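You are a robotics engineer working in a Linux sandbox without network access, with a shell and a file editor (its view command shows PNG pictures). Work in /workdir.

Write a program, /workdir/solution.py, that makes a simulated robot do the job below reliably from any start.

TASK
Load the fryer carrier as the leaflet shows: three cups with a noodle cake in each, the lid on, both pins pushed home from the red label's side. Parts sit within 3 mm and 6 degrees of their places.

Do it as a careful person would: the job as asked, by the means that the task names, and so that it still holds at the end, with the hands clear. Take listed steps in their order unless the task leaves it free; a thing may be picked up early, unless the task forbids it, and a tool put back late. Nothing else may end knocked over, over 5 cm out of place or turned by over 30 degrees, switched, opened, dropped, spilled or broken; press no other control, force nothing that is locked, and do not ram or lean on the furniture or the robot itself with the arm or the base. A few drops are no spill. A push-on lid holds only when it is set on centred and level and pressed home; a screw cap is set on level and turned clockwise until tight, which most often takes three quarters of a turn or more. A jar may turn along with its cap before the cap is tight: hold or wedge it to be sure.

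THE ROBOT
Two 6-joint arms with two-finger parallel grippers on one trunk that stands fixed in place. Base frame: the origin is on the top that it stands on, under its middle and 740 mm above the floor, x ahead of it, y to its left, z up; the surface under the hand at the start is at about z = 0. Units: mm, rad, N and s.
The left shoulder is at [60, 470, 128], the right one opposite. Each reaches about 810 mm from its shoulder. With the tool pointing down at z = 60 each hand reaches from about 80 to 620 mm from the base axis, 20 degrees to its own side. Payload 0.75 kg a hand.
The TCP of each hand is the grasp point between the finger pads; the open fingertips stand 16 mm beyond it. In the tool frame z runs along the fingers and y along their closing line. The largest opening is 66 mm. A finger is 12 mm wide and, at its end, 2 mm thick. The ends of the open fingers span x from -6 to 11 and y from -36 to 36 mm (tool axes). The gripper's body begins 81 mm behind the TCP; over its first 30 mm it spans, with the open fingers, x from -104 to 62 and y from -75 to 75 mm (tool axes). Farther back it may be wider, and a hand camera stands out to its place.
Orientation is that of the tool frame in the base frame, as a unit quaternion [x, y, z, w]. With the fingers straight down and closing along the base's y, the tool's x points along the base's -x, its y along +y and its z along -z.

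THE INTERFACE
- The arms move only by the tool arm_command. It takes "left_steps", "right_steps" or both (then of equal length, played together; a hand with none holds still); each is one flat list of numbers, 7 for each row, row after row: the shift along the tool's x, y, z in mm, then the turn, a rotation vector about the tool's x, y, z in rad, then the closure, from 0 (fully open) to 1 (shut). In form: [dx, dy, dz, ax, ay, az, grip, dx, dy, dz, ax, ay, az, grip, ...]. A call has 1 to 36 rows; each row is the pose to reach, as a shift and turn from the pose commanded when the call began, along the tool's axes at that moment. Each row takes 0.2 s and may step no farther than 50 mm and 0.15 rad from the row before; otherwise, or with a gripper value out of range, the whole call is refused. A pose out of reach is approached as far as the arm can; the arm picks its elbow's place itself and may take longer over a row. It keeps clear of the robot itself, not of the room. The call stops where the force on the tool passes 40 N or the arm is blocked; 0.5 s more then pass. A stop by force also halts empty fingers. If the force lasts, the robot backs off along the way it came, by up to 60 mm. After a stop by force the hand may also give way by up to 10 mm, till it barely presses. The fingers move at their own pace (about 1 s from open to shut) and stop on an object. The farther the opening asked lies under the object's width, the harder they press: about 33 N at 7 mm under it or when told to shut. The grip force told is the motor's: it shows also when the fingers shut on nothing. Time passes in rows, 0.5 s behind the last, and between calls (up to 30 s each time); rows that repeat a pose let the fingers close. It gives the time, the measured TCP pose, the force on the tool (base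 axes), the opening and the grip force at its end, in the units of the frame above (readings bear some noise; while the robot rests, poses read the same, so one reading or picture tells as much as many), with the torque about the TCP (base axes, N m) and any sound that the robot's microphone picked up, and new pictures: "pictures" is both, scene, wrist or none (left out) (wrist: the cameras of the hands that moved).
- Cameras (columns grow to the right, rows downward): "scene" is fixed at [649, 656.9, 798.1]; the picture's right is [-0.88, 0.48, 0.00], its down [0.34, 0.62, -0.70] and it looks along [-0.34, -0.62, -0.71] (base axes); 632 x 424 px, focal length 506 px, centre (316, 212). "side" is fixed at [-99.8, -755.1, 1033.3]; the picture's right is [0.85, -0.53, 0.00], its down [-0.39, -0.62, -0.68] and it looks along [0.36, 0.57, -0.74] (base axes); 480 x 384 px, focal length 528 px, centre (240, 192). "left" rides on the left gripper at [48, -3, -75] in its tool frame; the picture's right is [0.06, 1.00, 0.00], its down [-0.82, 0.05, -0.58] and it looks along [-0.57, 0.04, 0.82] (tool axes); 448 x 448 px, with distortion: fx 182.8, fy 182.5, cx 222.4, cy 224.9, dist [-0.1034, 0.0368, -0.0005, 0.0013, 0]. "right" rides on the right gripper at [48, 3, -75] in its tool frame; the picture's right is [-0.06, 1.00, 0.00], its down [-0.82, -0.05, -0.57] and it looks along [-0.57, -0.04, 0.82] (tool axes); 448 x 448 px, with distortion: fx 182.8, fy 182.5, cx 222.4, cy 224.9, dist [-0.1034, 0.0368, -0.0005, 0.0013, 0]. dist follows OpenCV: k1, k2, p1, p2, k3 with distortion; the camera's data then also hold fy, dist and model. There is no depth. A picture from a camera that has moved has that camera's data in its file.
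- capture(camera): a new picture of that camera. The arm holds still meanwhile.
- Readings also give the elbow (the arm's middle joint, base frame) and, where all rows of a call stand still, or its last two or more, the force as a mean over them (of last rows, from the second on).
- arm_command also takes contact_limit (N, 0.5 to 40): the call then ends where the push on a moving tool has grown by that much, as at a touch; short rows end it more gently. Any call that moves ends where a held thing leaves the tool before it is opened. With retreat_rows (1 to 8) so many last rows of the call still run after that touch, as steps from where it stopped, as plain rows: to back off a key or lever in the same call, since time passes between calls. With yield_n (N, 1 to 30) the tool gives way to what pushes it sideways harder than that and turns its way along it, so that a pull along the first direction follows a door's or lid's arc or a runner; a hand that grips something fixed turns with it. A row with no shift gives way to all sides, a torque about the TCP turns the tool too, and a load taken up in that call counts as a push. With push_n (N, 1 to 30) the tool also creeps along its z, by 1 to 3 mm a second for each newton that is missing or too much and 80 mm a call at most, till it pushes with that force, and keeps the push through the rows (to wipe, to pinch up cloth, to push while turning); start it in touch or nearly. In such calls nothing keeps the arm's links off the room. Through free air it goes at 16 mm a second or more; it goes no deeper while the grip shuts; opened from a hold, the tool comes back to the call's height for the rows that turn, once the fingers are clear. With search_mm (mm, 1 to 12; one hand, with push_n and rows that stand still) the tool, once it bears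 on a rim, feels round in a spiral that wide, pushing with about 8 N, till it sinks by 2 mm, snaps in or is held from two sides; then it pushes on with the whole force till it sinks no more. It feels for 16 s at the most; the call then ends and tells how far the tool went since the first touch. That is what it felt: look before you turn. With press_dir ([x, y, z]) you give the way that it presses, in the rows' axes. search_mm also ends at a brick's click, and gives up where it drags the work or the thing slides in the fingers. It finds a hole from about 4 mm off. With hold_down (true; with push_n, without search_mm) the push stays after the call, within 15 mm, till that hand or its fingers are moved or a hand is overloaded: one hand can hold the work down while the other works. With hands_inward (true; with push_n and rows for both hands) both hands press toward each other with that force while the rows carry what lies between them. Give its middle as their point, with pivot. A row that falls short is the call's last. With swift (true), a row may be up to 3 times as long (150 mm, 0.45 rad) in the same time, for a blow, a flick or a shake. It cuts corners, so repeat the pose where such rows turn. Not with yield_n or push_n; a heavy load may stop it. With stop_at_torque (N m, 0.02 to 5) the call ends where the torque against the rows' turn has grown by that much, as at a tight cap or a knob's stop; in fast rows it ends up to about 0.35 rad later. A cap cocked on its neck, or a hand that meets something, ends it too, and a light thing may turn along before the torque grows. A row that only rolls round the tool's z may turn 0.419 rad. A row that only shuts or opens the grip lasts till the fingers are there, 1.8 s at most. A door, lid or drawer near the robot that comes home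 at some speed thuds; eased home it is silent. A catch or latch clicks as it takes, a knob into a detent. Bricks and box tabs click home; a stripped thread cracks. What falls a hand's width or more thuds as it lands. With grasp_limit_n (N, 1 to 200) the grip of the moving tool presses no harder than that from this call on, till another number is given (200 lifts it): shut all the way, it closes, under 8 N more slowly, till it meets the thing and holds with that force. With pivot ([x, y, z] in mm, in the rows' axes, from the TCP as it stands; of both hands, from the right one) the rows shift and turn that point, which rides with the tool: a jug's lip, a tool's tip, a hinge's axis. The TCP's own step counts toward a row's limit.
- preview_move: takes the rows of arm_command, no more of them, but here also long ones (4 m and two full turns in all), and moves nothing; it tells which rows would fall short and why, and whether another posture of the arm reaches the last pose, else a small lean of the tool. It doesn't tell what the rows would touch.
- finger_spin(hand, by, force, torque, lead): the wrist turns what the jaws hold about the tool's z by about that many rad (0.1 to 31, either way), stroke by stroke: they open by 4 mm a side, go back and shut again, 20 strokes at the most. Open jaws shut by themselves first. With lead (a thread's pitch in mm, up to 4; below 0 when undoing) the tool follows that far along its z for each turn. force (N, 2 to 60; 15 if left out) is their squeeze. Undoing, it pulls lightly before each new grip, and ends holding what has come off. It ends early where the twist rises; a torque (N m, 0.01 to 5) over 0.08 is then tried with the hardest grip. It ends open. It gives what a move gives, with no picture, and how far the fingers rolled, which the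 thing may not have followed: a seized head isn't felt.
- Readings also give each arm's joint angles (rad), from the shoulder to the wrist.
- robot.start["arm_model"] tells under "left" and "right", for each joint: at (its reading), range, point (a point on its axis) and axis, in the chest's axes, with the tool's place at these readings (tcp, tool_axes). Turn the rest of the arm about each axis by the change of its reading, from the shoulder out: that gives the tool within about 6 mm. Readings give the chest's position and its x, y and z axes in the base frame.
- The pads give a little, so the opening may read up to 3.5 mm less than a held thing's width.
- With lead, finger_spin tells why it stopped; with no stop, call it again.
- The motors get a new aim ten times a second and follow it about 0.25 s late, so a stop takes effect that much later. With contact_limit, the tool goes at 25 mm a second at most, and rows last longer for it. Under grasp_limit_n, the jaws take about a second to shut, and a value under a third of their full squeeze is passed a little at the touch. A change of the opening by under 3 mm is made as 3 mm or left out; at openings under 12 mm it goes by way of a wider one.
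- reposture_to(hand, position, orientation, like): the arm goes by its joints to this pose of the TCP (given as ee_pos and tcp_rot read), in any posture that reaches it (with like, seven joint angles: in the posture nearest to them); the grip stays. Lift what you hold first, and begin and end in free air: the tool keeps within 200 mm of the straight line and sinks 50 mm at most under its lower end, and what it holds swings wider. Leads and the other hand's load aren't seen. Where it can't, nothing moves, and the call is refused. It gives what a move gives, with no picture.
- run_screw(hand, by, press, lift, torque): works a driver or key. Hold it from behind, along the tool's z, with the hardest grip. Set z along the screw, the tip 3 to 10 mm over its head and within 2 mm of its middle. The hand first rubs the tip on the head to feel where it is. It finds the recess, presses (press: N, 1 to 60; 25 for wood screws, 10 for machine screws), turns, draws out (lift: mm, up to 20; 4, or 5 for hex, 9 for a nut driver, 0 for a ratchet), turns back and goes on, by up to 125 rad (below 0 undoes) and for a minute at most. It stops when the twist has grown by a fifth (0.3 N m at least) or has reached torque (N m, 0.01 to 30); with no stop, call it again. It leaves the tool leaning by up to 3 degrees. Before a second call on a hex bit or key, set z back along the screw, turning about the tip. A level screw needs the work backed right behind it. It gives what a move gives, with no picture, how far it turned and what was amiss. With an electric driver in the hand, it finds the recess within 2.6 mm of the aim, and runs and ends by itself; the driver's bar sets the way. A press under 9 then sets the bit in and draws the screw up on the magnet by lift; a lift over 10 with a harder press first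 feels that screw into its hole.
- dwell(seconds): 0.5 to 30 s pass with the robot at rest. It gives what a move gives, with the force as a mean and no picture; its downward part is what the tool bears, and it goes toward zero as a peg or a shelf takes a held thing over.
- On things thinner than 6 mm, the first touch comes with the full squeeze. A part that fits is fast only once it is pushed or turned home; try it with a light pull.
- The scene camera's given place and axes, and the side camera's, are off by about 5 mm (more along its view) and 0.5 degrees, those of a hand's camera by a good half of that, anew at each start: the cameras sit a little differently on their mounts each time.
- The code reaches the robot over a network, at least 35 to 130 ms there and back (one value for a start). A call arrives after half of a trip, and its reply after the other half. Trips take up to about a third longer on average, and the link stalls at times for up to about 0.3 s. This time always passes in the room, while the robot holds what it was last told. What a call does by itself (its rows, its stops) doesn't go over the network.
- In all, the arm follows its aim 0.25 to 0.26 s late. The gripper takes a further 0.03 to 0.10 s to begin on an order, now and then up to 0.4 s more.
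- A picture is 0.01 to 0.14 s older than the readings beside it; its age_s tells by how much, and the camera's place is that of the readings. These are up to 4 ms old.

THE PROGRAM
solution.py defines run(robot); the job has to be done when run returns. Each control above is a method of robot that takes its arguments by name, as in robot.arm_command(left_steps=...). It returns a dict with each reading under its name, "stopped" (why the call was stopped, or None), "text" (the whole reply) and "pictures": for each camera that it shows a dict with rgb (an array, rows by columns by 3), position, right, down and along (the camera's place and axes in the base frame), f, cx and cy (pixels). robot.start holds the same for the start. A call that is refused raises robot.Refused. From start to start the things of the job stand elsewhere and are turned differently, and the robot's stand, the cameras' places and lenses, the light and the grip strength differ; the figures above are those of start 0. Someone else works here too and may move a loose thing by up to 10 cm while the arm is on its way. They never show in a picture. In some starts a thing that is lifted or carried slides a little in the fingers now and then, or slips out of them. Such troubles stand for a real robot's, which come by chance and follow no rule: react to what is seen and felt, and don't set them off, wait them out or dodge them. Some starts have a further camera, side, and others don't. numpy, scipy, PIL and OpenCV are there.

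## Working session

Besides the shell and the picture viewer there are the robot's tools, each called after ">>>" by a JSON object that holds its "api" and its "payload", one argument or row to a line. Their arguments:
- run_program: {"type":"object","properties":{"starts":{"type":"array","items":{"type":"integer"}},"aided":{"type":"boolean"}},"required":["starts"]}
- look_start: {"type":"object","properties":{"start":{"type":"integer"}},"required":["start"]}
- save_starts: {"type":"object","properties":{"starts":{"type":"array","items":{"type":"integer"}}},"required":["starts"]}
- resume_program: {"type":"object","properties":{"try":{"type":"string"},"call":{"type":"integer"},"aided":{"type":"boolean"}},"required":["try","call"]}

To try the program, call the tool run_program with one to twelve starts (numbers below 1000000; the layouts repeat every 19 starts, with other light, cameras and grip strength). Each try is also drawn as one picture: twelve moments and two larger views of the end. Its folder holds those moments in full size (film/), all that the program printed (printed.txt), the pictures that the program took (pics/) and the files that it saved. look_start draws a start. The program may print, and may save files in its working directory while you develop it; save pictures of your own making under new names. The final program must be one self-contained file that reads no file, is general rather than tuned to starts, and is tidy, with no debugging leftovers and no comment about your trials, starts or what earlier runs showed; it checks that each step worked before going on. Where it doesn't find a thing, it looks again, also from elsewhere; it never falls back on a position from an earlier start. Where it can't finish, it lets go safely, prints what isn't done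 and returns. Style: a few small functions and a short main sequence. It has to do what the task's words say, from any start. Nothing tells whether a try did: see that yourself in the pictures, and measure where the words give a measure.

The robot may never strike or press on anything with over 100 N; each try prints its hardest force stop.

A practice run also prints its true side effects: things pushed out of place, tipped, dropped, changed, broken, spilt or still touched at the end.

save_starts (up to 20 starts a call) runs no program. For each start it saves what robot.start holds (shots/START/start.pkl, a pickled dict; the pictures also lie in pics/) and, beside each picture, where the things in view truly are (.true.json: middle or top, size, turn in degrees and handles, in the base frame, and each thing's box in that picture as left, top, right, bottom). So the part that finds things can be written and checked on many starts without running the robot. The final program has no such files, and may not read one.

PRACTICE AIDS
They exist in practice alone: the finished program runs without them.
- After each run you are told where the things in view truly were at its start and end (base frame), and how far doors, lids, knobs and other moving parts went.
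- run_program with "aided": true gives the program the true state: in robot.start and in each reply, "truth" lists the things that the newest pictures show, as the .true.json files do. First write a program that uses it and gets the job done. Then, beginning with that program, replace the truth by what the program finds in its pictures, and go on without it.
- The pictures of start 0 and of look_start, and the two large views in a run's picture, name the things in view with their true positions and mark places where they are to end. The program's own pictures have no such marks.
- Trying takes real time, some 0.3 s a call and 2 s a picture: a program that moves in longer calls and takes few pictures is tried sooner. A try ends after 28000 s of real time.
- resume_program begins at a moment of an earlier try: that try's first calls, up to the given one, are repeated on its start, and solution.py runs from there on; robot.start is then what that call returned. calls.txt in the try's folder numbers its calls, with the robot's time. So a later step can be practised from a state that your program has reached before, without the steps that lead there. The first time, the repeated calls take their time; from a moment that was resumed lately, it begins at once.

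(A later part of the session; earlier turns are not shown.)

```bash
cd /workdir && ls && wc -l src/*.py && cat build.sh && cat src/p0_geometry.py src/p1_shapes.py
```

```text
a1.py
a2.py
a3.py
a4.py
a5.py
a6.py
a7.py
a8.py
b1.py
b2.py
b3.py
b4.py
b5.py
build.sh
cams6.pkl
cf.py
ck.py
cl.py
col.py
cov.py
crop.py
cs.py
dev.py
drop.py
ds.py
e1.py
ex2.py
exp.py
fits.pkl
fr.pkl
fr1.py
fr2.pkl
fr3.py
gc.pkl
gf.pkl
gx.py
gy.py
id1.py
id2.py
id3.py
id4.py
kin.py
lag.pkl
lg.sh
map.py
mc.py
me.py
mem.py
mock.py
mon.sh
mv.py
o1.txt
o2.txt
off.py
ov
pics
pins.py
plan_test.py
pt2.py
pt3.py
pt4.py
pv.py
pz.py
replay.py
res.py
restart.off
runs
rv.py
sh1.py
sh2.py
sh3.py
shots
slips.py
sol_006.py
sol_007.py
solution.py
src
src_bak1
start0
stop.py
sub.py
sv.py
t1.py
tools.py
tr.py
v
vis.py
w2.py
wk.py
wk2.py
ys.py
yv.py
   90 src/p0_geometry.py
  219 src/p1_shapes.py
  205 src/p2_view.py
   78 src/p3_belief.py
  187 src/p4_arm.py
  170 src/p5_cell.py
  177 src/p6_search.py
  280 src/p7_moves.py
  377 src/p8_job.py
 1783 total
#!/bin/bash
cd /workdir; cat src/p*.py "$@" > solution.py; python3 -c "import ast;ast.parse(open('solution.py').read())"
"""Load the fryer carrier: three cups, a cake in each, the lid, both pins.

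Every part is a wire model that is fitted to the edges in the pictures. The fits feed one
Kalman filter, which holds the parts' places and the errors of the arms and their cameras.
Units are mm and rad; poses are 4 x 4 matrices.
"""
import collections
import contextlib
import copy
import functools
import itertools

import cv2
import numpy as np
from numpy.linalg import inv, norm
from scipy.ndimage import maximum_filter
from scipy.spatial.distance import cdist
from scipy.spatial.transform import Rotation

RANDOM = np.random.default_rng(0)


class Setback(Exception):
    """A step did not work out."""


def cheapest(options):
    """The option with the lowest cost, which is its first item."""
    return min(options, key=lambda option: option[0], default=(np.inf, None))


# ---------------------------------------------------------------- poses

def frame(shift=(0, 0, 0), turn=(0, 0, 0)):
    pose = np.eye(4)
    pose[:3, :3] = cv2.Rodrigues(np.array(turn, float))[0]
    pose[:3, 3] = shift
    return pose


def flat(x, y, z=0, yaw=0):
    return frame((x, y, z), (0, 0, yaw))


def twist(step):
    return frame(step[:3], step[3:])


def turn_of(pose):
    return Rotation.from_matrix(pose[:3, :3]).as_rotvec()


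def step_of(pose):
    return np.r_[pose[:3, 3], turn_of(pose)]


def gap_between(pose, start):
    """Shift and turn from start to pose, in the outer frame's axes."""
    return np.r_[pose[:3, 3] - start[:3, 3], turn_of(pose @ inv(start))]


def carry(pose, points):
    return np.asarray(points) @ pose[:3, :3].T + pose[:3, 3]


def raised(pose, height):
    return flat(0, 0, height) @ pose


def yaw_of(pose):
    return np.arctan2(pose[1, 0], pose[0, 0])


def spread(shift, degrees):
    """Covariance of a pose that is unsure by so many mm and degrees along and about each axis."""
    return np.diag(np.r_[np.broadcast_to(shift, 3), np.radians(np.broadcast_to(degrees, 3))] ** 2)


def moved_spread(pose, cov):
    """A covariance of steps in a thing's own frame, as one of steps in the outer frame."""
    turn = pose[:3, :3]
    change = np.block([[turn, np.cross(pose[:3, 3], turn.T).T], [np.zeros((3, 3)), turn]])
    return change @ cov @ change.T


def hand_down(point, yaw, pitch=0):
    """Fingers down at a point, the camera looking along yaw, the tips swung forward by pitch."""
    return flat(*point, yaw) @ frame(turn=(0, np.pi - pitch, 0))


# ---------------------------------------------------------------- shapes
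# An outline is an array of short strokes: the middle of each, then its direction times its length.

WELLS, POSTS = (-68, 0, 68), (-112, 112)
FLOOR, DECK, POST_TOP, HOLE = 7.6, 23, 79.4, 67.5
CUP_HEIGHT, CAKE_HEIGHT, PIN_HEAD, PIN_TIP, DISH_FLOOR = 46, 36, 12, 46, 4
RIM, SHANK = FLOOR + CUP_HEIGHT, PIN_TIP - PIN_HEAD
FINGER = np.array([(15.4, 20.9, -23.4), (8.4, 0.27, 16.1), (-1.55, 0.07, 15.4), (-27, 7.1, -53.9)])


def path(corners, stroke=3.0):
    parts = []
    for a, b in itertools.pairwise(np.array(corners, float)):
        count = max(1, round(norm(b - a) / stroke))
        middles = a + np.outer((np.arange(count) + 0.5) / count, b - a)
        parts.append(np.c_[middles, np.tile((b - a) / count, (count, 1))])
    return np.vstack(parts)


def rectangle(x, y, z, half_x, half_y, stroke=3.0):
    signs = ((1, 1), (1, -1), (-1, -1), (-1, 1), (1, 1))
    return path([(x + a * half_x, y + b * half_y, z) for a, b in signs], stroke)


def circle(centre, radius, axis=(0, 0, 1), count=56):
    u = np.cross(axis, (0, 1, 0)) / norm(axis)
    v = np.cross(axis, u) / norm(axis)
    angle = np.arange(count)[:, None] * 2 * np.pi / count
    return np.c_[centre + radius * (np.cos(angle) * u + np.sin(angle) * v),
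                 2 * np.pi * radius / count * (np.cos(angle) * v - np.sin(angle) * u)]


def flanks(a, b, radius, eye, end_radius=None):
    """The two lines that bound a rod as seen from eye."""
    a, b = np.array(a, float), np.array(b, float)
    axis = (b - a) / norm(b - a)
    toward = eye - a - axis * ((eye - a) @ axis)
    cos = min(radius / norm(toward), 0.99)
    toward /= norm(toward)
    sides = [cos * toward + s * np.sqrt(1 - cos ** 2) * np.cross(axis, toward) for s in (-1, 1)]
    return np.vstack([path([a + radius * s, b + (end_radius or radius) * s], 2.5) for s in sides])


def rod(a, b, radius, eye):
    parts = [flanks(a, b, radius, eye)]
    for end, outward in ((a, np.subtract(a, b)), (b, np.subtract(b, a))):
        rim = circle(np.array(end), radius, outward, round(2 * radius))
        sight = eye - rim[:, :3]
        parts.append(rim[(sight @ outward > 0) | ((sight * (rim[:, :3] - end)).sum(1) > 0)])
    return np.vstack(parts)


def block(x, y, half_x, half_y, low, high):
    return (x - half_x, y - half_y, low), (x + half_x, y + half_y, high)


def drum(radius, low, high, x=0, y=0):
    return [block(x, y, radius * np.cos(a), radius * np.sin(a), low, high) for a in (0.3, 0.62, 0.95, 1.27)]


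def hidden(points, eye, blocks, margin):
    """Which points have one of the blocks, grown by margin, between them and the eye."""
    blocks = np.array(blocks, float)[:, :, None]
    sight = eye - points + 1e-9
    a, b = (blocks[:, 0] - margin - points) / sight, (blocks[:, 1] + margin - points) / sight
    enter, leave = np.minimum(a, b).max(2), np.maximum(a, b).min(2)
    return ((leave > np.maximum(enter, 0)) & (enter < 1)).any(0)


def distance_to(points, blocks, axes=3):
    """How far each point lies from the nearest block; with two axes, as seen from above."""
    points, blocks = points[:, :axes], np.array(blocks, float)[:, :, None, :axes]
    beyond = np.maximum(blocks[:, 0] - points, points - blocks[:, 1])
    return (norm(np.maximum(beyond, 0), axis=2) + np.minimum(beyond.max(2), 0)).min(0)


def corners_of(blocks, spacing=35):
    grids = [itertools.product(*[np.linspace(a, b, int((b - a) / spacing) + 2) for a, b in zip(*one)])
             for one in blocks]
    return np.array([point for grid in grids for point in grid])


def unhidden(outline, eye, blocks):
    return outline[~hidden(outline[:, :3], eye, blocks, -0.15)]


CARRIER_BODY = [block(0, 0, 42, 130, FLOOR - 3, FLOOR), block(0, 0, 42, 104.2, FLOOR, DECK),
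                *[block(0, y, 8, 8, FLOOR, POST_TOP - 4.2) for y in POSTS],
                *[block(0, y, 5.1, 5.1, FLOOR, POST_TOP) for y in POSTS]]
CARRIER_HANDLE = [block(80, 0, 38, 42, 10, 35), block(133, 0, 22, 12, 27, 67), block(170, 0, 20, 12, 48, 86)]
KNOB = [block(0, 0, 7.7, 28.7, 4, 31)]
HAND_BODY = corners_of([((-104, -75, -111), (62, 75, -81)), ((30, -22, -95), (70, 22, -65))], 22)
HAND = [block(0, 0, 12, 25, -20, 16), block(0, 0, 28, 45, -81, -20), block(0, 0, 65, 75, -220, -81)]


def carrier_outline(eye):
    """x runs from the label's side to the handle, y along the wells."""
    plate = rectangle(0, 0, FLOOR, 42, 130)
    parts = [plate[abs(plate[:, 1]) > 104], rectangle(0, 0, DECK, 42, 104.2),
             rod((116.4, 0, 38), (183.3, 0, 75.7), 12.1, eye)]
    parts += [circle(np.array((0, y, DECK)), 28.6) for y in WELLS]
    for y in POSTS:
        side = np.sign(y)
        parts += [rectangle(0, y, POST_TOP, 5.1, 5.1, 2), rectangle(0, y, POST_TOP - 4.2, 8, 8, 2),
                  flanks((42, 40 * side, 13), (73.5, 40 * side, 13), 2, eye),
                  flanks((73.5, 40 * side, 13), (116.4, 12 * side, 38), 2, eye)]
        for x in (-8, 8):
            parts.append(circle(np.array((x, y, HOLE)), 3.3, (1, 0, 0), 14))
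            parts += [path([(x, y + d, FLOOR), (x, y + d, POST_TOP - 4.2)]) for d in (-8, 8)]
    return unhidden(np.vstack(parts), eye, CARRIER_BODY)


def facing(ring, eye):
    return (ring[:, :2] * (eye[:2] - ring[:, :2])).sum(1) > 0


def cup_outline(eye):
    rim, foot = circle(np.array((0, 0, CUP_HEIGHT)), 28.1), circle(np.array((0, 0, 1.5)), 27.3)
    parts = [rim[facing(rim, eye) | (eye[2] > CUP_HEIGHT)], foot[facing(foot, eye) | (eye[2] < 0)]]
    if eye[2] > CUP_HEIGHT + 5:
        floor = circle(np.array((0, 0, 3.5)), 24.8)
        through_top = floor[:, :2] + (eye[:2] - floor[:, :2]) * (CUP_HEIGHT - 3.5) / (eye[2] - 3.5)
        parts += [circle(np.array((0, 0, CUP_HEIGHT)), 25.8), floor[norm(through_top, axis=1) < 24.5]]
    if norm(eye[:2]) > 35:
        parts.append(flanks((0, 0, 3), (0, 0, 42), 28.1, eye))
    return np.vstack(parts)


def cake_outline(eye):
    """Only what bounds the cake against its ground: it has no sharp edges of its own."""
    top, foot = circle(np.array((0, 0, 32)), 23), circle(np.array((0, 0, 2.5)), 21)
    near = facing(top, eye)
    sides = [flanks((0, 0, 2.5), (0, 0, 32), 21, eye, 23)] if near.any() else []
    return np.vstack([top[near != (eye[2] > 32)], foot[near != (eye[2] < 2.5)], *sides])


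def lid_outline(eye):
    """y runs along the lid."""
    parts = [rectangle(0, 0, 4, 31.9, 129), rectangle(0, 0, 4, 24.6, 93.8), rectangle(0, 0, 31, 7.7, 28.7, 2),
             rectangle(0, 0, 5.5, 7.7, 28.7, 2), *[rectangle(0, y, 4, 9, 9, 2) for y in POSTS]]
    parts += [path([(x, y, 5.5), (x, y, 31)]) for x in (-7.7, 7.7) for y in (-28.7, 28.7)]
    return unhidden(np.vstack(parts), eye, KNOB)


def pin_outline(eye):
    """x runs from the middle of the eight-sided head to the tip."""
    angle = np.pi / 8 + np.arange(9) * np.pi / 4
    corner = 9.6 * np.c_[0 * angle, np.cos(angle), np.sin(angle)]
    shown = ((eye - corner[:8]) * (corner[:8] + corner[1:])).sum(1) > 0
    half = np.array((PIN_HEAD - 0.3, 0, 0))
    shank = np.vstack([flanks(half, (PIN_TIP - 5, 0, 0), 2.7, eye),
                       flanks((PIN_TIP - 5, 0, 0), (PIN_TIP, 0, 0), 2.7, eye, 0.8),
                       path([(PIN_TIP, -0.8, 0), (PIN_TIP, 0.8, 0)])])
    parts = [unhidden(shank, eye, [block(0, 0, PIN_HEAD, 8, -8, 8)])]
    for k in range(8):
        if shown[k] or shown[k - 1]:
            parts.append(path([corner[k] - half, corner[k] + half], 2.5))
        parts += [path(corner[k:k + 2] + s * half, 2.5) for s in (-1, 1) if shown[k] != (s * eye[0] > PIN_HEAD)]
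    return np.vstack(parts)


def dish_outline(eye):
    return rectangle(0, 0, 16, 124, 94, 6)


def leaflet_outline(eye):
    return path([(-96, -210, 0), (-96, 210, 0), (39, 210, 265), (39, -210, 265), (-96, -210, 0)], 8)


def finger_outline(gap):
    ridge, tip, heel, root = FINGER
    one = path([0.6 * ridge + 0.4 * tip, tip, heel, 0.15 * heel + 0.85 * root], 1.5) + (0, gap / 2, 0, 0, 0, 0)
    return np.vstack([one, one * (1, -1, 1, 1, -1, 1)])


@functools.cache
def hand_points(gap):
    """Points on the outside of the gripper, in its tool frame."""
    ridge, tip, heel, root = FINGER
    rims = path([(27, 30, -50), ridge, (11, 2.5, 16), (-6, 2.5, 16), (-12, 20, -23), (-27, 30, -54)], 8)
    one = np.vstack([rims, path([(25, 7, -45), tip, heel, root], 8)])[:, :3] + (0, gap / 2, 0)
    return np.vstack([one, one * (1, -1, 1), HAND_BODY])


class Kind:
    """A sort of thing. It looks the same at so many turns round its upright; mark is a point of its colour."""

    def __init__(self, name, outline, blocks, turns, mark=(0, 0, 0), colour=None, rest=0.0):
        self.name, self.outline, self.blocks, self.turns = name, outline, blocks, turns
        self.mark, self.colour, self.rest = np.array(mark, float), colour, rest
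        self.layer = "yellow" if outline is cake_outline else "plain"
        self.points = corners_of(blocks)
        self.radius = norm(self.points, axis=1).max()

    def resting(self, tilt=0.0):
        """Its pose on the table; a round thing may be tilted onto its side or its top."""
        if not tilt:
            return flat(0, 0, self.rest)
        half, radius = self.points[:, 2].max() / 2, norm(self.points[:, :2], axis=1).max()
        return frame((0, 0, radius if tilt == LYING else half), (0, tilt, 0)) @ flat(0, 0, -half)

    def yaws(self, tilt, spacing):
        """Turns round the upright in which it looks different."""
        turns = 1 if tilt == LYING else self.turns
        return np.arange(0, 2 * np.pi / turns, spacing) if turns < ROUND else [0]


ROUND, LYING = 24, np.pi / 2
CARRIER = Kind("carrier", carrier_outline, CARRIER_BODY + CARRIER_HANDLE, 1, (150, 0, 57), "red")
CUP = Kind("cup", cup_outline, drum(28, 0, CUP_HEIGHT), ROUND, (0, 0, 23))
CAKE = Kind("cake", cake_outline, drum(22.5, 0, CAKE_HEIGHT), ROUND, (0, 0, 18), "yellow")
LID = Kind("lid", lid_outline, KNOB + [block(0, 0, 32, 129, 0, 4)], 2, (0, 0, 22), "red")
PIN = Kind("pin", pin_outline, [block(0, 0, PIN_HEAD, 9, -9, 9), block(29, 0, 17, 2.7, -2.7, 2.7)], 1,
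           colour="yellow", rest=9)
DISH = Kind("dish", dish_outline, [block(0, 0, 125, 95, 0, 3), *[block(x, 0, 3, 95, 0, 16) for x in (-122, 122)],
                                   *[block(0, y, 125, 3, 0, 16) for y in (-92, 92)]], 2)
LEAFLET = Kind("leaflet", leaflet_outline,
               [block(z / 3.9, 0, 96 - z / 3.9, 210, z, z + 27) for z in range(0, 260, 27)], 1)
```

```bash
cd /workdir && cat src/p2_view.py src/p3_belief.py
```

```text
# ---------------------------------------------------------------- pictures

GOOD = 0.5


def given_pose(picture):
    pose = np.eye(4)
    pose[:3] = np.array([picture[key] for key in ("right", "down", "along", "position")]).T
    return twist(step_of(pose))


def white_balance(picture):
    """Gains that turn the table, the greenest of what a camera sees on its plane, into a set grey."""
    view = View(picture)
    points = carry(inv(view.given), [(x, y, 0) for x in range(100, 550, 10) for y in range(-450, 450, 10)])
    cells = view.cells(points[view.shows(points)])
    greenness = -view.lab()[cells][:, 1]
    return 165 / np.median(picture["rgb"][cells][greenness >= np.percentile(greenness, 60)], axis=0)


def score_of(support, lengths, slopes):
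    """The share of an outline that lies on edges; less where hardly any edge stops it from sliding some way."""
    share = support @ lengths / lengths.sum()
    held, whole = (slopes.T * lengths * support) @ slopes, (slopes.T * lengths) @ slopes
    slack = 0.002 * np.trace(whole) * np.eye(3)
    return min(share, np.linalg.eigvals(inv(whole + slack) @ (held + share * slack)).real.min() + 0.27)


class View:
    """One picture, and fits of outlines to its edges. Poses here are in the camera's frame."""

    def __init__(self, picture, arm=None, gains=1.0, hands=()):
        self.picture, self.arm, self.hands, self.given = picture, arm, hands, given_pose(picture)
        self.size = np.array(picture["rgb"].shape[1::-1])
        self.gains = gains / max(np.max(gains), 1)
        self.joints = arm.joints if arm else None
        self.masked = self.finger_mask() if arm else np.zeros(self.size[::-1], bool)

    def camera(self, state=None):
        return self.arm.tool(self.joints, state) @ self.arm.mount(state) if self.arm else self.given

    def project(self, points):
        lens = self.picture
        depth = np.maximum(points[..., 2], 1)
        x, y = points[..., 0] / depth, points[..., 1] / depth
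        k1, k2, p1, p2 = (float(k) for k in lens.get("dist", np.zeros(5))[:4])
        r = np.minimum(x * x + y * y, 6)
        bulge = 1 + k1 * r + k2 * r * r
        u = lens["f"] * (x * bulge + 2 * p1 * x * y + p2 * (r + 2 * x * x)) + lens["cx"]
        v = lens.get("fy", lens["f"]) * (y * bulge + 2 * p2 * x * y + p1 * (r + 2 * y * y)) + lens["cy"]
        return np.stack([u, v], -1)

    def cells(self, points):
        """Rows and columns of the points' pixels; what is outside lands on the border."""
        pixel = np.clip(self.project(points) + 0.5, 0, self.size - 1).astype(int)
        return pixel[..., 1], pixel[..., 0]

    def shows(self, points):
        pixel = self.project(points)
        inside = (points[..., 2] > 15) & (pixel > 3).all(-1) & (pixel < self.size - 4).all(-1)
        return inside & ~self.masked[self.cells(points)]

    def finger_mask(self):
        mask = np.zeros(self.size[::-1], np.uint8)
        mask[340:] = 1
        ridge, tip, heel, root = FINGER
        blade = [tip, heel, root, (10, 40, -65), 1.4 * ridge - 0.4 * tip, tip]
        knuckle = [root, (26, 7, -42), (26, 30, -42), (28, 33, -52), (25, 50, -65), root]
        for corners, side in itertools.product((blade, knuckle), (-1, 1)):
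            points = (path(corners)[:, :3] + (0, self.arm.gap / 2, 0)) * (1, side, 1)
            pixels = self.project(carry(inv(self.arm.mount()), points))
            cv2.fillPoly(mask, [np.clip(pixels, -2000, 2000).astype(np.int32)], 1)
        return cv2.dilate(mask, np.ones((9, 9), np.uint8)) > 0

    def lab(self, gains=1.0):
        return cv2.cvtColor(np.float32(self.picture["rgb"] / 255 * gains), cv2.COLOR_RGB2Lab)

    def colour(self, name):
        """From 0 to 1: how yellow, as noodles and brass are, or how red each pixel is."""
        light, a, b = cv2.split(cv2.GaussianBlur(self.lab(self.gains), (0, 0), 0.7))
        strength = b - 0.6 * abs(a - 4) if name == "yellow" else 0.5 * (a - abs(b - 0.5 * a)) - 4
        return np.clip((strength / (light + 25) - 0.025) / 0.17, 0, 1)

    @functools.lru_cache(4)
    def gradients(self, layer):
        if layer == "yellow":
            solid = cv2.morphologyEx(self.colour(layer), cv2.MORPH_CLOSE, np.ones((5, 5), np.uint8))
            image = cv2.GaussianBlur(cv2.merge([solid * 30] * 3), (0, 0), 2)
        else:
            image = cv2.GaussianBlur(self.lab() * np.float32([1, 2, 1.2]), (0, 0), 0.6)
        return [cv2.Sobel(image, cv2.CV_32F, k, 1 - k, scale=1 / 8) for k in (1, 0)]

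    @functools.lru_cache(2)
    def edges(self, layer):
        """For each pixel and each of 12 directions: how much an edge runs through it."""
        gx, gy = self.gradients(layer)
        xx, xy, yy = (cv2.GaussianBlur(g.sum(2), (0, 0), 0.7) for g in (gx * gx, gx * gy, gy * gy))
        angle, size = np.arctan2(2 * xy, xx - yy) / 2, np.sqrt(np.hypot(xx - yy, 2 * xy))
        v, u = np.indices(size.shape, np.float32)
        beside = [cv2.remap(size, u + s * np.cos(angle), v + s * np.sin(angle), cv2.INTER_LINEAR) for s in (-1, 1)]
        edge = (size >= np.maximum(*beside)) * (size > 0.7) * ~self.masked * size ** 2 / (size ** 2 + 4)
        away = angle[..., None] - np.arange(12, dtype=np.float32) * np.pi / 12
        return edge[..., None] * np.exp(5 * np.cos(2 * away) - 5)

    @functools.lru_cache(4)
    def edge_map(self, layer, blur):
        """The same for edges that run nearby, beyond mere clutter."""
        near = np.tanh(cv2.GaussianBlur(self.edges(layer), (0, 0), blur) * 3 * blur)
        near -= 0.7 * near.mean(2, keepdims=True) + 0.1
        near[self.masked] = near[[0, -1]] = near[:, [0, -1]] = 0
        return near

    def strokes(self, pose, outline):
        """The strokes in the picture: points, pixels, normals, lengths, and how a step moves them."""
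        points = carry(pose, outline[:, :3])
        pixels = self.project(points)
        along = (self.project(points + 0.05 * outline[:, 3:] @ pose[:3, :3].T) - pixels) / 0.05
        lengths = norm(along, axis=1) + 1e-9
        normals = np.c_[-along[:, 1], along[:, 0]] / lengths[:, None]
        slope = np.stack([((self.project(points + 0.05 * e) - pixels) * normals).sum(1) / 0.05
                          for e in np.eye(3)], 1)
        return points, pixels, normals, np.minimum(lengths, 6), np.c_[slope, np.cross(points, slope)]

    def edges_across(self, layer, pixels, normals, span):
        """Offsets and strengths of the edges that each normal crosses."""
        offsets = np.arange(-span, span + 0.1, 0.5)
        across = 0
        for aside in (-1.2, 0, 1.2):
            at = (pixels + aside * normals[:, ::-1] * (1, -1))[:, None] + offsets[:, None] * normals[:, None]
            gx, gy = (cv2.remap(g, at.astype(np.float32), None, cv2.INTER_CUBIC) for g in self.gradients(layer))
            across = across + (gx * normals[:, None, :1] + gy * normals[:, None, 1:]) / 3
        size = norm(across, axis=2)
        a, b, c = size[:, :-2], size[:, 1:-1], size[:, 2:]
        peak = (b > a) & (b >= c) & (b > 0.6)
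        return offsets[1:-1] + peak * (a - c) / np.minimum(a - 2 * b + c, -1e-6) / 4, peak * b ** 2 / (b ** 2 + 4)

    def rough_poses(self, outline, layer, guess, cov):
        """The best few poses of a random search around the guess."""
        outline = outline[self.shows(carry(guess, outline[:, :3]))]
        if len(outline) < 10:
            return []
        points, _, normals, _, slopes = self.strokes(guess, outline[::1 + len(outline) // 220])
        direction = np.round(np.arctan2(normals[:, 1], normals[:, 0]) / np.pi * 12).astype(int) % 12
        motion, prior = slopes.T @ slopes / len(slopes), inv(cov)

        def merit(steps, blur):
            turned = points @ Rotation.from_rotvec(steps[:, 3:]).as_matrix().transpose(0, 2, 1)
            cells = self.cells((turned + steps[:, None, :3]).astype(np.float32))
            return self.edge_map(layer, blur)[(*cells, direction)].mean(1) - 0.004 * (steps @ prior * steps).sum(1)

        steps, seeds = RANDOM.multivariate_normal(np.zeros(6), cov, 3000), [np.zeros(6)]
        for step in steps[np.argsort(-merit(steps, 4))[:300]]:
            if len(seeds) < 12 and all((step - seed) @ motion @ (step - seed) > 9 for seed in seeds):
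                seeds.append(step)
        seeds = np.array(seeds)
        for blur in (4, 4, 2.5, 2.5, 2.5, 1.5, 1.5, 1.5):
            scatter = np.linalg.cholesky(inv(motion * 8 / blur ** 2 + 4 * prior))
            trials = seeds[:, None] + RANDOM.normal(size=(len(seeds), 50, 6)) @ scatter.T
            trials[:, 0] = seeds
            merits = merit(trials.reshape(-1, 6), blur).reshape(len(seeds), -1)
            seeds = trials[np.arange(len(seeds)), merits.argmax(1)]
        return [twist(seeds[k]) @ guess for k in np.argsort(-merits.max(1))[:3]]

    def polish(self, outline_at, layer, pose, guess, cov):
        fit, prior = Fit(guess), inv(cov)
        ragged = 2.2 * self.picture["f"] / norm(guess[:3, 3]) if layer == "yellow" else 0
        for blur in np.hypot((2, 1.4, 1, 0.8, 0.8), ragged):
            outline = outline_at(pose)
            outline = outline[self.shows(carry(pose, outline[:, :3]))]
            if len(outline) < 10:
                return Fit(guess)
            _, pixels, normals, lengths, slopes = self.strokes(pose, outline)
            offsets, strengths = self.edges_across(layer, pixels, normals, int(3 * blur + 2))
            step, so_far = np.zeros(6), step_of(pose @ inv(guess))
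            for _ in range(6):
                pull = strengths * np.exp(-0.5 * ((offsets - (slopes @ step)[:, None]) / blur) ** 2)
                total = pull.sum(1) + 1e-9
                support = total / (total + 0.25)
                weighed = slopes.T * support * lengths / (20 * blur ** 2)
                fit.information, evidence = weighed @ slopes, weighed @ ((pull * offsets).sum(1) / total)
                step = np.linalg.solve(4 * fit.information + prior, 4 * evidence - prior @ so_far)
            pose = twist(step) @ pose
        so_far = step_of(pose @ inv(guess))
        fit.pose, fit.evidence = pose, evidence - fit.information @ step
        fit.length, fit.score = lengths.sum(), score_of(support, lengths, slopes[:, :3])
        fit.merit = fit.score - 0.004 * so_far @ prior @ so_far
        return fit

    def fit(self, outline_at, layer, guess, cov):
        """Fit an outline, given as a function of the pose, near a guess of known covariance."""
        starts = [guess] + self.rough_poses(outline_at(guess), layer, guess, cov)
        return max((self.polish(outline_at, layer, pose, guess, cov) for pose in starts), key=lambda f: f.merit)


class Fit:
    """A fitted pose, the share of the outline that lies on edges, and what the edges tell of the pose."""

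    def __init__(self, pose):
        self.pose, self.score, self.merit, self.length = pose, 0.0, -1.0, 0.0
        self.information, self.evidence = np.zeros((6, 6)), np.zeros(6)

    def __bool__(self):
        return bool(self.score > GOOD and self.length > 35)


# ---------------------------------------------------------------- what is known

class Belief:
    """A Kalman filter over the errors of the arms and the places of the things."""

    def __init__(self):
        self.state, self.cov = np.zeros(0), np.zeros((0, 0))

    def add(self, mean, deviation):
        slot = len(self.state) + np.arange(len(mean))
        self.state, self.cov = np.r_[self.state, mean], np.pad(self.cov, (0, len(mean)))
        self.loosen(slot, deviation)
        return slot

    def loosen(self, slot, deviation):
        self.cov[slot, slot] += np.square(deviation)

    def reset(self, slot, mean):
        self.state[slot] = mean
        self.cov[slot] = self.cov[:, slot] = 0

    def slopes(self, seen, slots, state):
        """How the pose that seen(state) predicts moves with the state."""
        back, slopes = inv(seen(state)), np.zeros((6, len(state)))
        for k in slots:
            slopes[:, k] = step_of(seen(state + 1e-3 * (np.arange(len(state)) == k)) @ back) / 1e-3
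        return slopes

    def expected_spread(self, seen, slots, noise):
        slopes = self.slopes(seen, slots, self.state)
        return slopes @ self.cov @ slopes.T + noise

    def learn(self, seen, slots, noise, fit):
        state = self.state
        for _ in range(3):
            slopes = self.slopes(seen, slots, state)
            expected = slopes @ self.cov @ slopes.T + noise
            surprise = step_of(fit.pose @ inv(seen(state))) + slopes @ (state - self.state)
            gain = self.cov @ slopes.T @ inv(fit.information @ expected + np.eye(6))
            state = self.state + gain @ (fit.information @ surprise + fit.evidence)
        cov = self.cov - gain @ fit.information @ slopes @ self.cov
        self.state, self.cov = state, (cov + cov.T) / 2


class Thing:
    """A thing that rests on its own, rides in a hand, or sits in the carrier."""

    def __init__(self, belief, kind):
        self.belief, self.kind = belief, kind
        self.slot = belief.add(np.zeros(3), np.zeros(3))
        self.found, self.holder, self.seat = False, None, None
        self.tilt, self.ground, self.dropped = 0.0, 0.0, False

    def put(self, spot, shift, degrees, tilt=0.0):
        """Take it to rest at a spot, which is a level pose on its ground."""
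        self.found, self.holder, self.tilt, self.ground = True, None, tilt, spot[2, 3]
        self.belief.reset(self.slot, (*spot[:2, 3], yaw_of(spot)))
        self.loosen(shift, degrees)

    def loosen(self, shift, degrees):
        self.belief.loosen(self.slot, (shift, shift, np.radians(degrees) * (len(self.kind.yaws(self.tilt, 1)) > 1)))

    def attach(self, holder, seat):
        self.found, self.holder, self.seat = True, holder, seat

    def lose(self, dropped=False):
        """Forget where it is. A round thing that was dropped may be tipped over."""
        self.found, self.holder = False, None
        self.dropped |= dropped and self.kind.turns == ROUND

    def spot(self, state=None):
        x, y, yaw = (self.belief.state if state is None else state)[self.slot]
        return flat(x, y, self.ground, yaw)

    def pose(self, state=None):
        return self.holder.pose() @ self.seat if self.holder else self.spot(state) @ self.kind.resting(self.tilt)
```

```bash
cd /workdir && cat src/p4_arm.py src/p5_cell.py
```

```text
# ---------------------------------------------------------------- arms

JOINTS = [0, 1, 3, 4, 5, 6]
STRETCH = 585
OPEN = 66.0


class Arm:
    """Kinematics with the learnt errors, and moves that allow for the joints' friction."""

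    def __init__(self, cell, side):
        self.cell, self.side, self.belief = cell, side, cell.belief
        model, chest = cell.reply["arm_model"][side], np.array(cell.reply["chest position"])
        self.zero = np.array(model["at"])[JOINTS]
        self.limits = np.array(model["range"])[JOINTS] + (0.1, -0.1)
        self.pivots = np.array(model["point"])[JOINTS] + chest
        self.axes = np.array([axis / norm(axis) for axis in np.array(model["axis"])[JOINTS]])
        self.rest = frame(model["tcp"] + chest, turn_of(np.array(model["tool_axes"]).T))
        self.shoulder, self.wrist_length = self.pivots[1], norm(self.rest[:3, 3] - self.pivots[4])
        self.given_mount = inv(self.chain(self.joints)[0]) @ given_pose(cell.reply["pictures"][side])
        degrees = np.radians([1, 1.2, 1.2, 3, 3, 3] + [0.35] * 6 + [0.4] * 3)
        self.slot = self.belief.add(np.zeros(21), np.r_[degrees, 3, 3, 3, np.radians([0.3] * 3)])
        self.play, self.opening, self.load, self.bracing = np.zeros(6), OPEN, None, False
        self.grasped, self.setbacks, self.troubled = None, 0, []

    @property
    def joints(self):
        return np.array(self.cell.reply[self.side + "_joint angles"])[JOINTS]

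    @property
    def gap(self):
        return self.cell.reply[self.side + "_finger_gap"]

    def chain(self, joints):
        """The ideal arm's tool pose, its Jacobian, and a point on each joint's axis."""
        pose, axes, pivots = np.eye(4), [], []
        for axis, pivot, angle in zip(self.axes, self.pivots, joints - self.zero):
            axes.append(pose[:3, :3] @ axis)
            pivots.append(carry(pose, pivot))
            joint = frame(turn=axis * angle)
            joint[:3, 3] = pivot - joint[:3, :3] @ pivot
            pose = pose @ joint
        pose = pose @ self.rest
        return pose, np.vstack([np.cross(axes, pose[:3, 3] - pivots).T, np.transpose(axes)]), pivots

    def error(self, joints, state=None):
        """How far the joints truly stand from their readings: offset, scale and sag."""
        learnt = (self.belief.state if state is None else state)[self.slot]
        error = learnt[:6] + learnt[6:12] * (joints - (1, 0.3, 1.3, 0, 1.5, 0.5))
        error[[1, 2, 4]] += learnt[12:15] * np.sin(np.cumsum(joints[[1, 2, 4]]))
        return error

    def tool(self, joints, state=None):
        return self.chain(joints + self.error(joints, state))[0]

    def pose(self):
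        return self.tool(self.joints)

    def mount(self, state=None):
        return self.given_mount @ twist((self.belief.state if state is None else state)[self.slot[15:]])

    def hull(self, joints, gap):
        """Spheres around the hand and the forearm: a centre and a radius each."""
        tool, _, pivots = self.chain(joints + self.error(joints))
        hand = carry(tool, hand_points(round(gap)))
        links = path([pivots[2], pivots[4], carry(tool, (0, 0, -115))], 35)[:, :3]
        return np.vstack([np.c_[hand, np.zeros(len(hand))], np.c_[links, np.full(len(links), 42)]])

    def stretch(self, pose):
        return norm(carry(pose, (0, 0, -self.wrist_length)) - self.shoulder)

    def bearing(self, point):
        return np.arctan2(point[1] - self.shoulder[1], point[0] - self.shoulder[0])

    def lean_into_reach(self, pose):
        """The pose with its fingers swung outward just enough to be reached."""
        bearing = self.bearing(pose[:3, 3])
        axis = np.array((np.sin(bearing), -np.cos(bearing), 0))
        for lean in np.radians(np.arange(0, 60, 0.5)):
            leaning = frame(turn=axis * lean) @ pose
            leaning[:3, 3] = pose[:3, 3]
            if self.stretch(leaning) <= STRETCH:
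                return leaning
        return pose

    def solve(self, pose, near=None):
        """Joint readings that bring the tool to the pose, or None."""
        pose = self.lean_into_reach(pose)
        joints = np.array((self.bearing(pose[:3, 3]) * self.axes[0, 2], 0.2, 1.4, 0, 1.5, 0))
        if near is None:
            joints[5] = step_of(inv(self.chain(joints)[0]) @ pose)[5] * np.sign(self.chain(joints)[1][5, 5]) * -1
        else:
            joints = near + self.error(near)
        for _ in range(25):
            reached, jacobian, _ = self.chain(joints)
            step = np.linalg.solve(jacobian, gap_between(pose, reached))
            joints = joints + step * min(1, 0.4 / (abs(step).max() + 1e-12))
            if abs(step).max() < 1e-4:
                if near is None:
                    joints[5] = (joints[5] + np.pi) % (2 * np.pi) - np.pi
                joints = joints - self.error(joints - self.error(joints))
                return joints if (joints > self.limits[:, 0]).all() and (joints < self.limits[:, 1]).all() else None
        return None

    def softness(self, joints):
        """How far the command lies beyond the joints: by their sag, and either way by their friction."""
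        lever = abs(self.chain(joints)[1][2, 1]) / 300
        return np.array([(0, 15 - 17 * lever, 0, 0, -4, 0), (2.2, 6.5 + 7.5 * lever, 8, 2.5, 3.5, 3.5)]) / 1000

    def send(self, rows, **options):
        closure = float(np.clip(1 - self.opening / OPEN, 0, 1))
        numbers = [float(number) for row in rows for number in (*row, closure)]
        self.cell.moved_last = self
        self.cell.reply = self.cell.robot.arm_command(**{self.side + "_steps": numbers}, **options)
        return self.cell.reply["stopped"]

    def follow(self, course):
        """Run through joint readings, a row each."""
        while course:
            start = before = self.joints
            play, (sag, friction) = self.play, self.softness(start)
            back, rows = inv(self.chain(start + sag + play * friction)[0]), []
            while course and len(rows) < 34 and (not rows or norm(rows[-1][3:]) < 2.4):
                joints, course = course[0], course[1:]
                play, (sag, friction) = np.clip(play + (joints - before) / 0.0012, -1, 1), self.softness(joints)
                target = step_of(back @ self.chain(joints + sag + play * friction)[0])
                last, before = rows[-1] if rows else np.zeros(6), joints
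                parts = int(max(norm((target - last)[:3]) / 48, norm((target - last)[3:]) / 0.145)) + 1
                rows += list(np.linspace(last, target, parts + 1)[1:])
            stopped = self.send(rows + rows[-1:])
            moved, short = self.joints - start, (before - self.joints) / friction
            slid = (abs(moved) > 0.0025) & (moved * play > 0)
            self.play = np.clip(play + short * np.where(slid, 0.4, 1), -1, 1)
            self.belief.loosen(self.slot[:6], np.radians(0.06) * np.sqrt(abs(moved)))
            if stopped:
                self.play = np.zeros(6)
                raise Setback(f"the {self.side} arm {stopped}")

    def line_to(self, pose, pace):
        """The joint readings on the straight way to a pose, pace mm apart; None where it is out of reach."""
        start, course = self.pose(), [self.joints]
        way = gap_between(pose, start)
        count = int(max(norm(way[:3]) / pace, norm(way[3:]) / 0.1)) + 1
        for share in np.arange(1, count + 1) / count:
            between = frame(turn=share * way[3:]) @ start
            between[:3, 3] = start[:3, 3] + share * way[:3]
            course.append(self.solve(between, course[-1]))
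            if course[-1] is None:
                return None
        return course[1:]

    def slide(self, pose, pace=12.0):
        course = self.line_to(pose, pace)
        if not course:
            raise Setback("the way is out of reach")
        self.follow(course)

    def settle(self, pose, within, tries=8, point=(0, 0, 0)):
        """Go to the pose until a point of the tool is off by less than within, given along each base axis."""
        pose = self.lean_into_reach(pose)
        for _ in range(tries):
            miss = carry(pose, point) - carry(self.pose(), point)
            if norm(miss / within) < 1 and norm(gap_between(pose, self.pose())[3:]) < 0.025:
                return True
            self.slide(pose)
        return False

    def rise(self, height, pace=15.0):
        """Go up to a height: straight or, where the arm can't, by its shoulder."""
        pose = raised(self.pose(), height - self.pose()[2, 3])
        for _ in range(3):
            if self.pose()[2, 3] < height - 12:
                by_shoulder = [self.joints - (0, 0.05 * k, 0, 0, 0, 0) for k in range(1, 5)]
                self.follow(self.line_to(pose, pace) or by_shoulder)

    def wiggle(self, radius):
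        """Go round a small level circle, keeping whatever push the hand has."""
        pose, angles = self.pose(), np.linspace(0, 2 * np.pi, 10)
        poses = [flat(radius * np.cos(a), radius * np.sin(a)) @ pose for a in angles] + [pose]
        self.follow([joints for pose in poses if (joints := self.solve(pose, self.joints)) is not None])

    def set_fingers(self, opening, force=200):
        self.opening = opening
        if self.send([np.zeros(6)] * 4, grasp_limit_n=force):
            self.send([np.zeros(6)] * 3)


# ---------------------------------------------------------------- the robot and its table

CRUISE, DRAWN_IN = 165, (-0.45, 2.0, 1.59)


def fit_noise(kind, pose):
    """What a fit may be off by although the outline lies on the edges. A cake's size tells little of its distance."""
    noise = spread(0.3, 0.1) + moved_spread(pose, spread((0.1, 0.1, 0.4), (0.2, 0.2, 0.05)))
    if kind is CAKE:
        sight = np.r_[carry(pose, (0, 0, CAKE_HEIGHT / 2)), 0, 0, 0]
        noise += 0.04 * np.outer(sight, sight) + moved_spread(pose, spread(1.0, (3, 3, 0)))
    if kind in (DISH, LEAFLET):
        noise += moved_spread(pose, spread(4, 1.5))
    return noise


def room_between(spheres, others):
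    """The room between two arms' hulls, less a margin."""
    return (cdist(spheres[:, :3], others[:, :3]) - spheres[:, 3:] - others[:, 3]).min() - 15


class Cell:
    """The robot, its latest reply, and the things around it."""

    def __init__(self, robot):
        self.robot, self.reply, self.belief = robot, robot.start, Belief()
        self.arms = [Arm(self, side) for side in ("left", "right")]
        self.fixed_cameras = [name for name in ("scene", "side") if name in robot.start["pictures"]]
        self.gains = {name: white_balance(picture) for name, picture in robot.start["pictures"].items()}
        self.fixtures = drum(44, 0, 85) + drum(25, 0, 800)
        for arm in self.arms:
            self.fixtures += drum(105, 0, 22, *arm.shoulder[:2]) + drum(70, 0, 90, *arm.shoulder[:2])
        kinds = [CARRIER, LEAFLET, LID, DISH, *[CAKE] * 3, *[CUP] * 3, *[PIN] * 2]
        self.things = [Thing(self.belief, kind) for kind in kinds]
        self.carrier, self.carrier_drawn, self.moved_last = self.things[0], False, self.arms[0]

    def known(self, kind=None):
        return [thing for thing in self.things if thing.found and kind in (None, thing.kind)
                and (thing.holder is not self.carrier or self.carrier.found)]

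    def loose(self, kind):
        return [thing for thing in self.known(kind) if not thing.holder]

    def missing(self, kind):
        return [thing for thing in self.things if thing.kind is kind and not thing.found]

    def other(self, arm):
        return self.arms[arm is self.arms[0]]

    def nearest_arm(self, pose):
        return min(self.arms, key=lambda arm: norm(pose[:3, 3] - arm.shoulder))

    def capture(self, camera):
        arm = camera if isinstance(camera, Arm) else None
        name = arm.side if arm else camera
        hands = [other.pose() for other in self.arms if other is not arm]
        return View(self.robot.capture(camera=name)["pictures"][name], arm, self.gains[name], hands)

    def outline_of(self, thing, view):
        """The thing's outline as a function of its pose in the view, less what other things hide."""
        camera = view.camera()
        others = [(inv(other.pose()) @ camera, other.kind.blocks) for other in self.known() if other is not thing]
        others += [(inv(hand) @ camera, HAND) for hand in view.hands]

        def outline_at(pose):
            outline = thing.kind.outline(inv(pose)[:3, 3])
            for to_other, blocks in others:
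                outline = outline[~hidden(carry(to_other @ pose, outline[:, :3]), to_other[:3, 3], blocks, 1.0)]
            return outline
        return outline_at

    def observe(self, view, thing, shift=4, degrees=2):
        """Fit a loose thing that may have moved by so much, and learn from the fit if it is good."""
        def seen(state):
            return inv(view.camera(state)) @ thing.pose(state)

        slots, guess = np.r_[view.arm.slot, thing.slot], seen(self.belief.state)
        noise = fit_noise(thing.kind, guess)
        still = self.belief.expected_spread(seen, slots, noise)
        moved = still + moved_spread(inv(view.camera()) @ thing.spot(), spread((shift, shift, 0), (0, 0, degrees)))
        fit = view.fit(self.outline_of(thing, view), thing.kind.layer, guess, moved)
        if fit:
            told = fit.information @ step_of(fit.pose @ inv(guess)) + fit.evidence
            if told @ (inv(inv(moved) + fit.information) - inv(inv(still) + fit.information)) @ told > 10:
                thing.loosen(2 * shift, 2 * degrees)
            self.belief.learn(seen, slots, noise, fit)
        return fit

    def measure(self, view, thing, pose, cov):
        """Fit a thing near a pose in the base frame; returns the fitted pose and its score."""
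        camera = view.camera()
        guess = inv(camera) @ pose
        moved, noise = moved_spread(guess, cov), fit_noise(thing.kind, guess)
        fit = view.fit(self.outline_of(thing, view), thing.kind.layer, guess, moved + noise)
        step = moved @ inv(moved + noise) @ step_of(fit.pose @ inv(guess))
        return camera @ twist(step) @ guess, fit.score if fit.length > 60 else 0.0

    def clearance(self, spheres, ignore=(), axes=3):
        """The least room between some spheres and what stands on the table or sits in the carrier."""
        points, radii = spheres[:, :3], spheres[:, 3]
        rooms = [60, (distance_to(points, self.fixtures, axes) - radii).min()]
        for thing in self.known():
            local = carry(inv(thing.pose()), points)
            near = (norm(local, axis=1) - radii).min() < thing.kind.radius + 60
            if near and thing not in ignore and thing.holder not in self.arms:
                rooms.append((distance_to(local, thing.kind.blocks, axes) - radii).min())
        return min(rooms)

    def room_for(self, kind, pose, ignore=()):
        """The room around a thing's footprint."""
        points = carry(pose, kind.points)
        return self.clearance(np.c_[points, np.zeros(len(points))], ignore, 2)

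    def room_on(self, arm, course):
        """The least room that the arm and its load have along a course of joint readings."""
        other, rooms = self.other(arm), []
        for joints in course:
            spheres = arm.hull(joints, arm.gap)
            if arm.load:
                load = carry(arm.tool(joints) @ arm.load.seat, arm.load.kind.points)
                spheres = np.vstack([spheres, np.c_[load, np.zeros(len(load))]])
            rooms += [self.clearance(spheres), room_between(spheres, other.hull(other.joints, other.gap))]
        return min(rooms)

    def travel(self, arm, pose):
        """Go over the things to a pose high above the table, drawing in as far as the way needs."""
        arm.rise(CRUISE - 10, 25)
        start, goal = arm.joints, arm.solve(pose)
        if goal is None:
            raise Setback("a place is out of reach")
        sweep = abs(goal - start)
        count = int(max(sweep[:3].max() / 0.06, (sweep[5] + sweep[0]) / 0.11, sweep.max() / 0.11)) + 2
        shares = (1 - np.cos(np.arange(1, count + 1) / count * np.pi)) / 2
        enough = min(20, self.room_on(arm, [start, goal]) - 3)
        options = []
        for draw_in in (min(0.3, 0.3 * sweep[0]), 0.5, 0.8, 1):
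            course = [start + share * (goal - start) for share in shares]
            for joints, share in zip(course, shares):
                joints[[1, 2, 4]] += draw_in * np.sin(np.pi * share) * (DRAWN_IN - joints[[1, 2, 4]])
            options.append((self.room_on(arm, course[::2]), course))
            if options[-1][0] > enough:
                break
        arm.follow(max(options, key=lambda option: option[0])[1])

    def park(self, arm):
        pose = hand_down((arm.shoulder[0] + 250, arm.shoulder[1], 230), 0)
        if norm(gap_between(pose, arm.pose())[:3]) > 40:
            self.travel(arm, pose)

    def go_above(self, arm, pose):
        """Bring the arm over a pose, with the other arm out of the way unless it holds the carrier."""
        if not self.other(arm).bracing:
            self.park(self.other(arm))
        self.travel(arm, raised(pose, max(CRUISE - pose[2, 3], 0)))


def find_fingers(cell, arm, view):
    """Learn where the camera sits on the hand from the fingers' outline."""
    def seen(state):
        return inv(arm.mount(state))

    view.masked[:] = False
    outline, noise = finger_outline(arm.gap), spread(0.3, 0.02)
    cov = cell.belief.expected_spread(seen, arm.slot, noise)
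    fit = view.fit(lambda pose: outline, "plain", seen(None), cov)
    if fit.score > 0.65:
        cell.belief.learn(seen, arm.slot, noise, fit)
    return fit.score > 0.65
```

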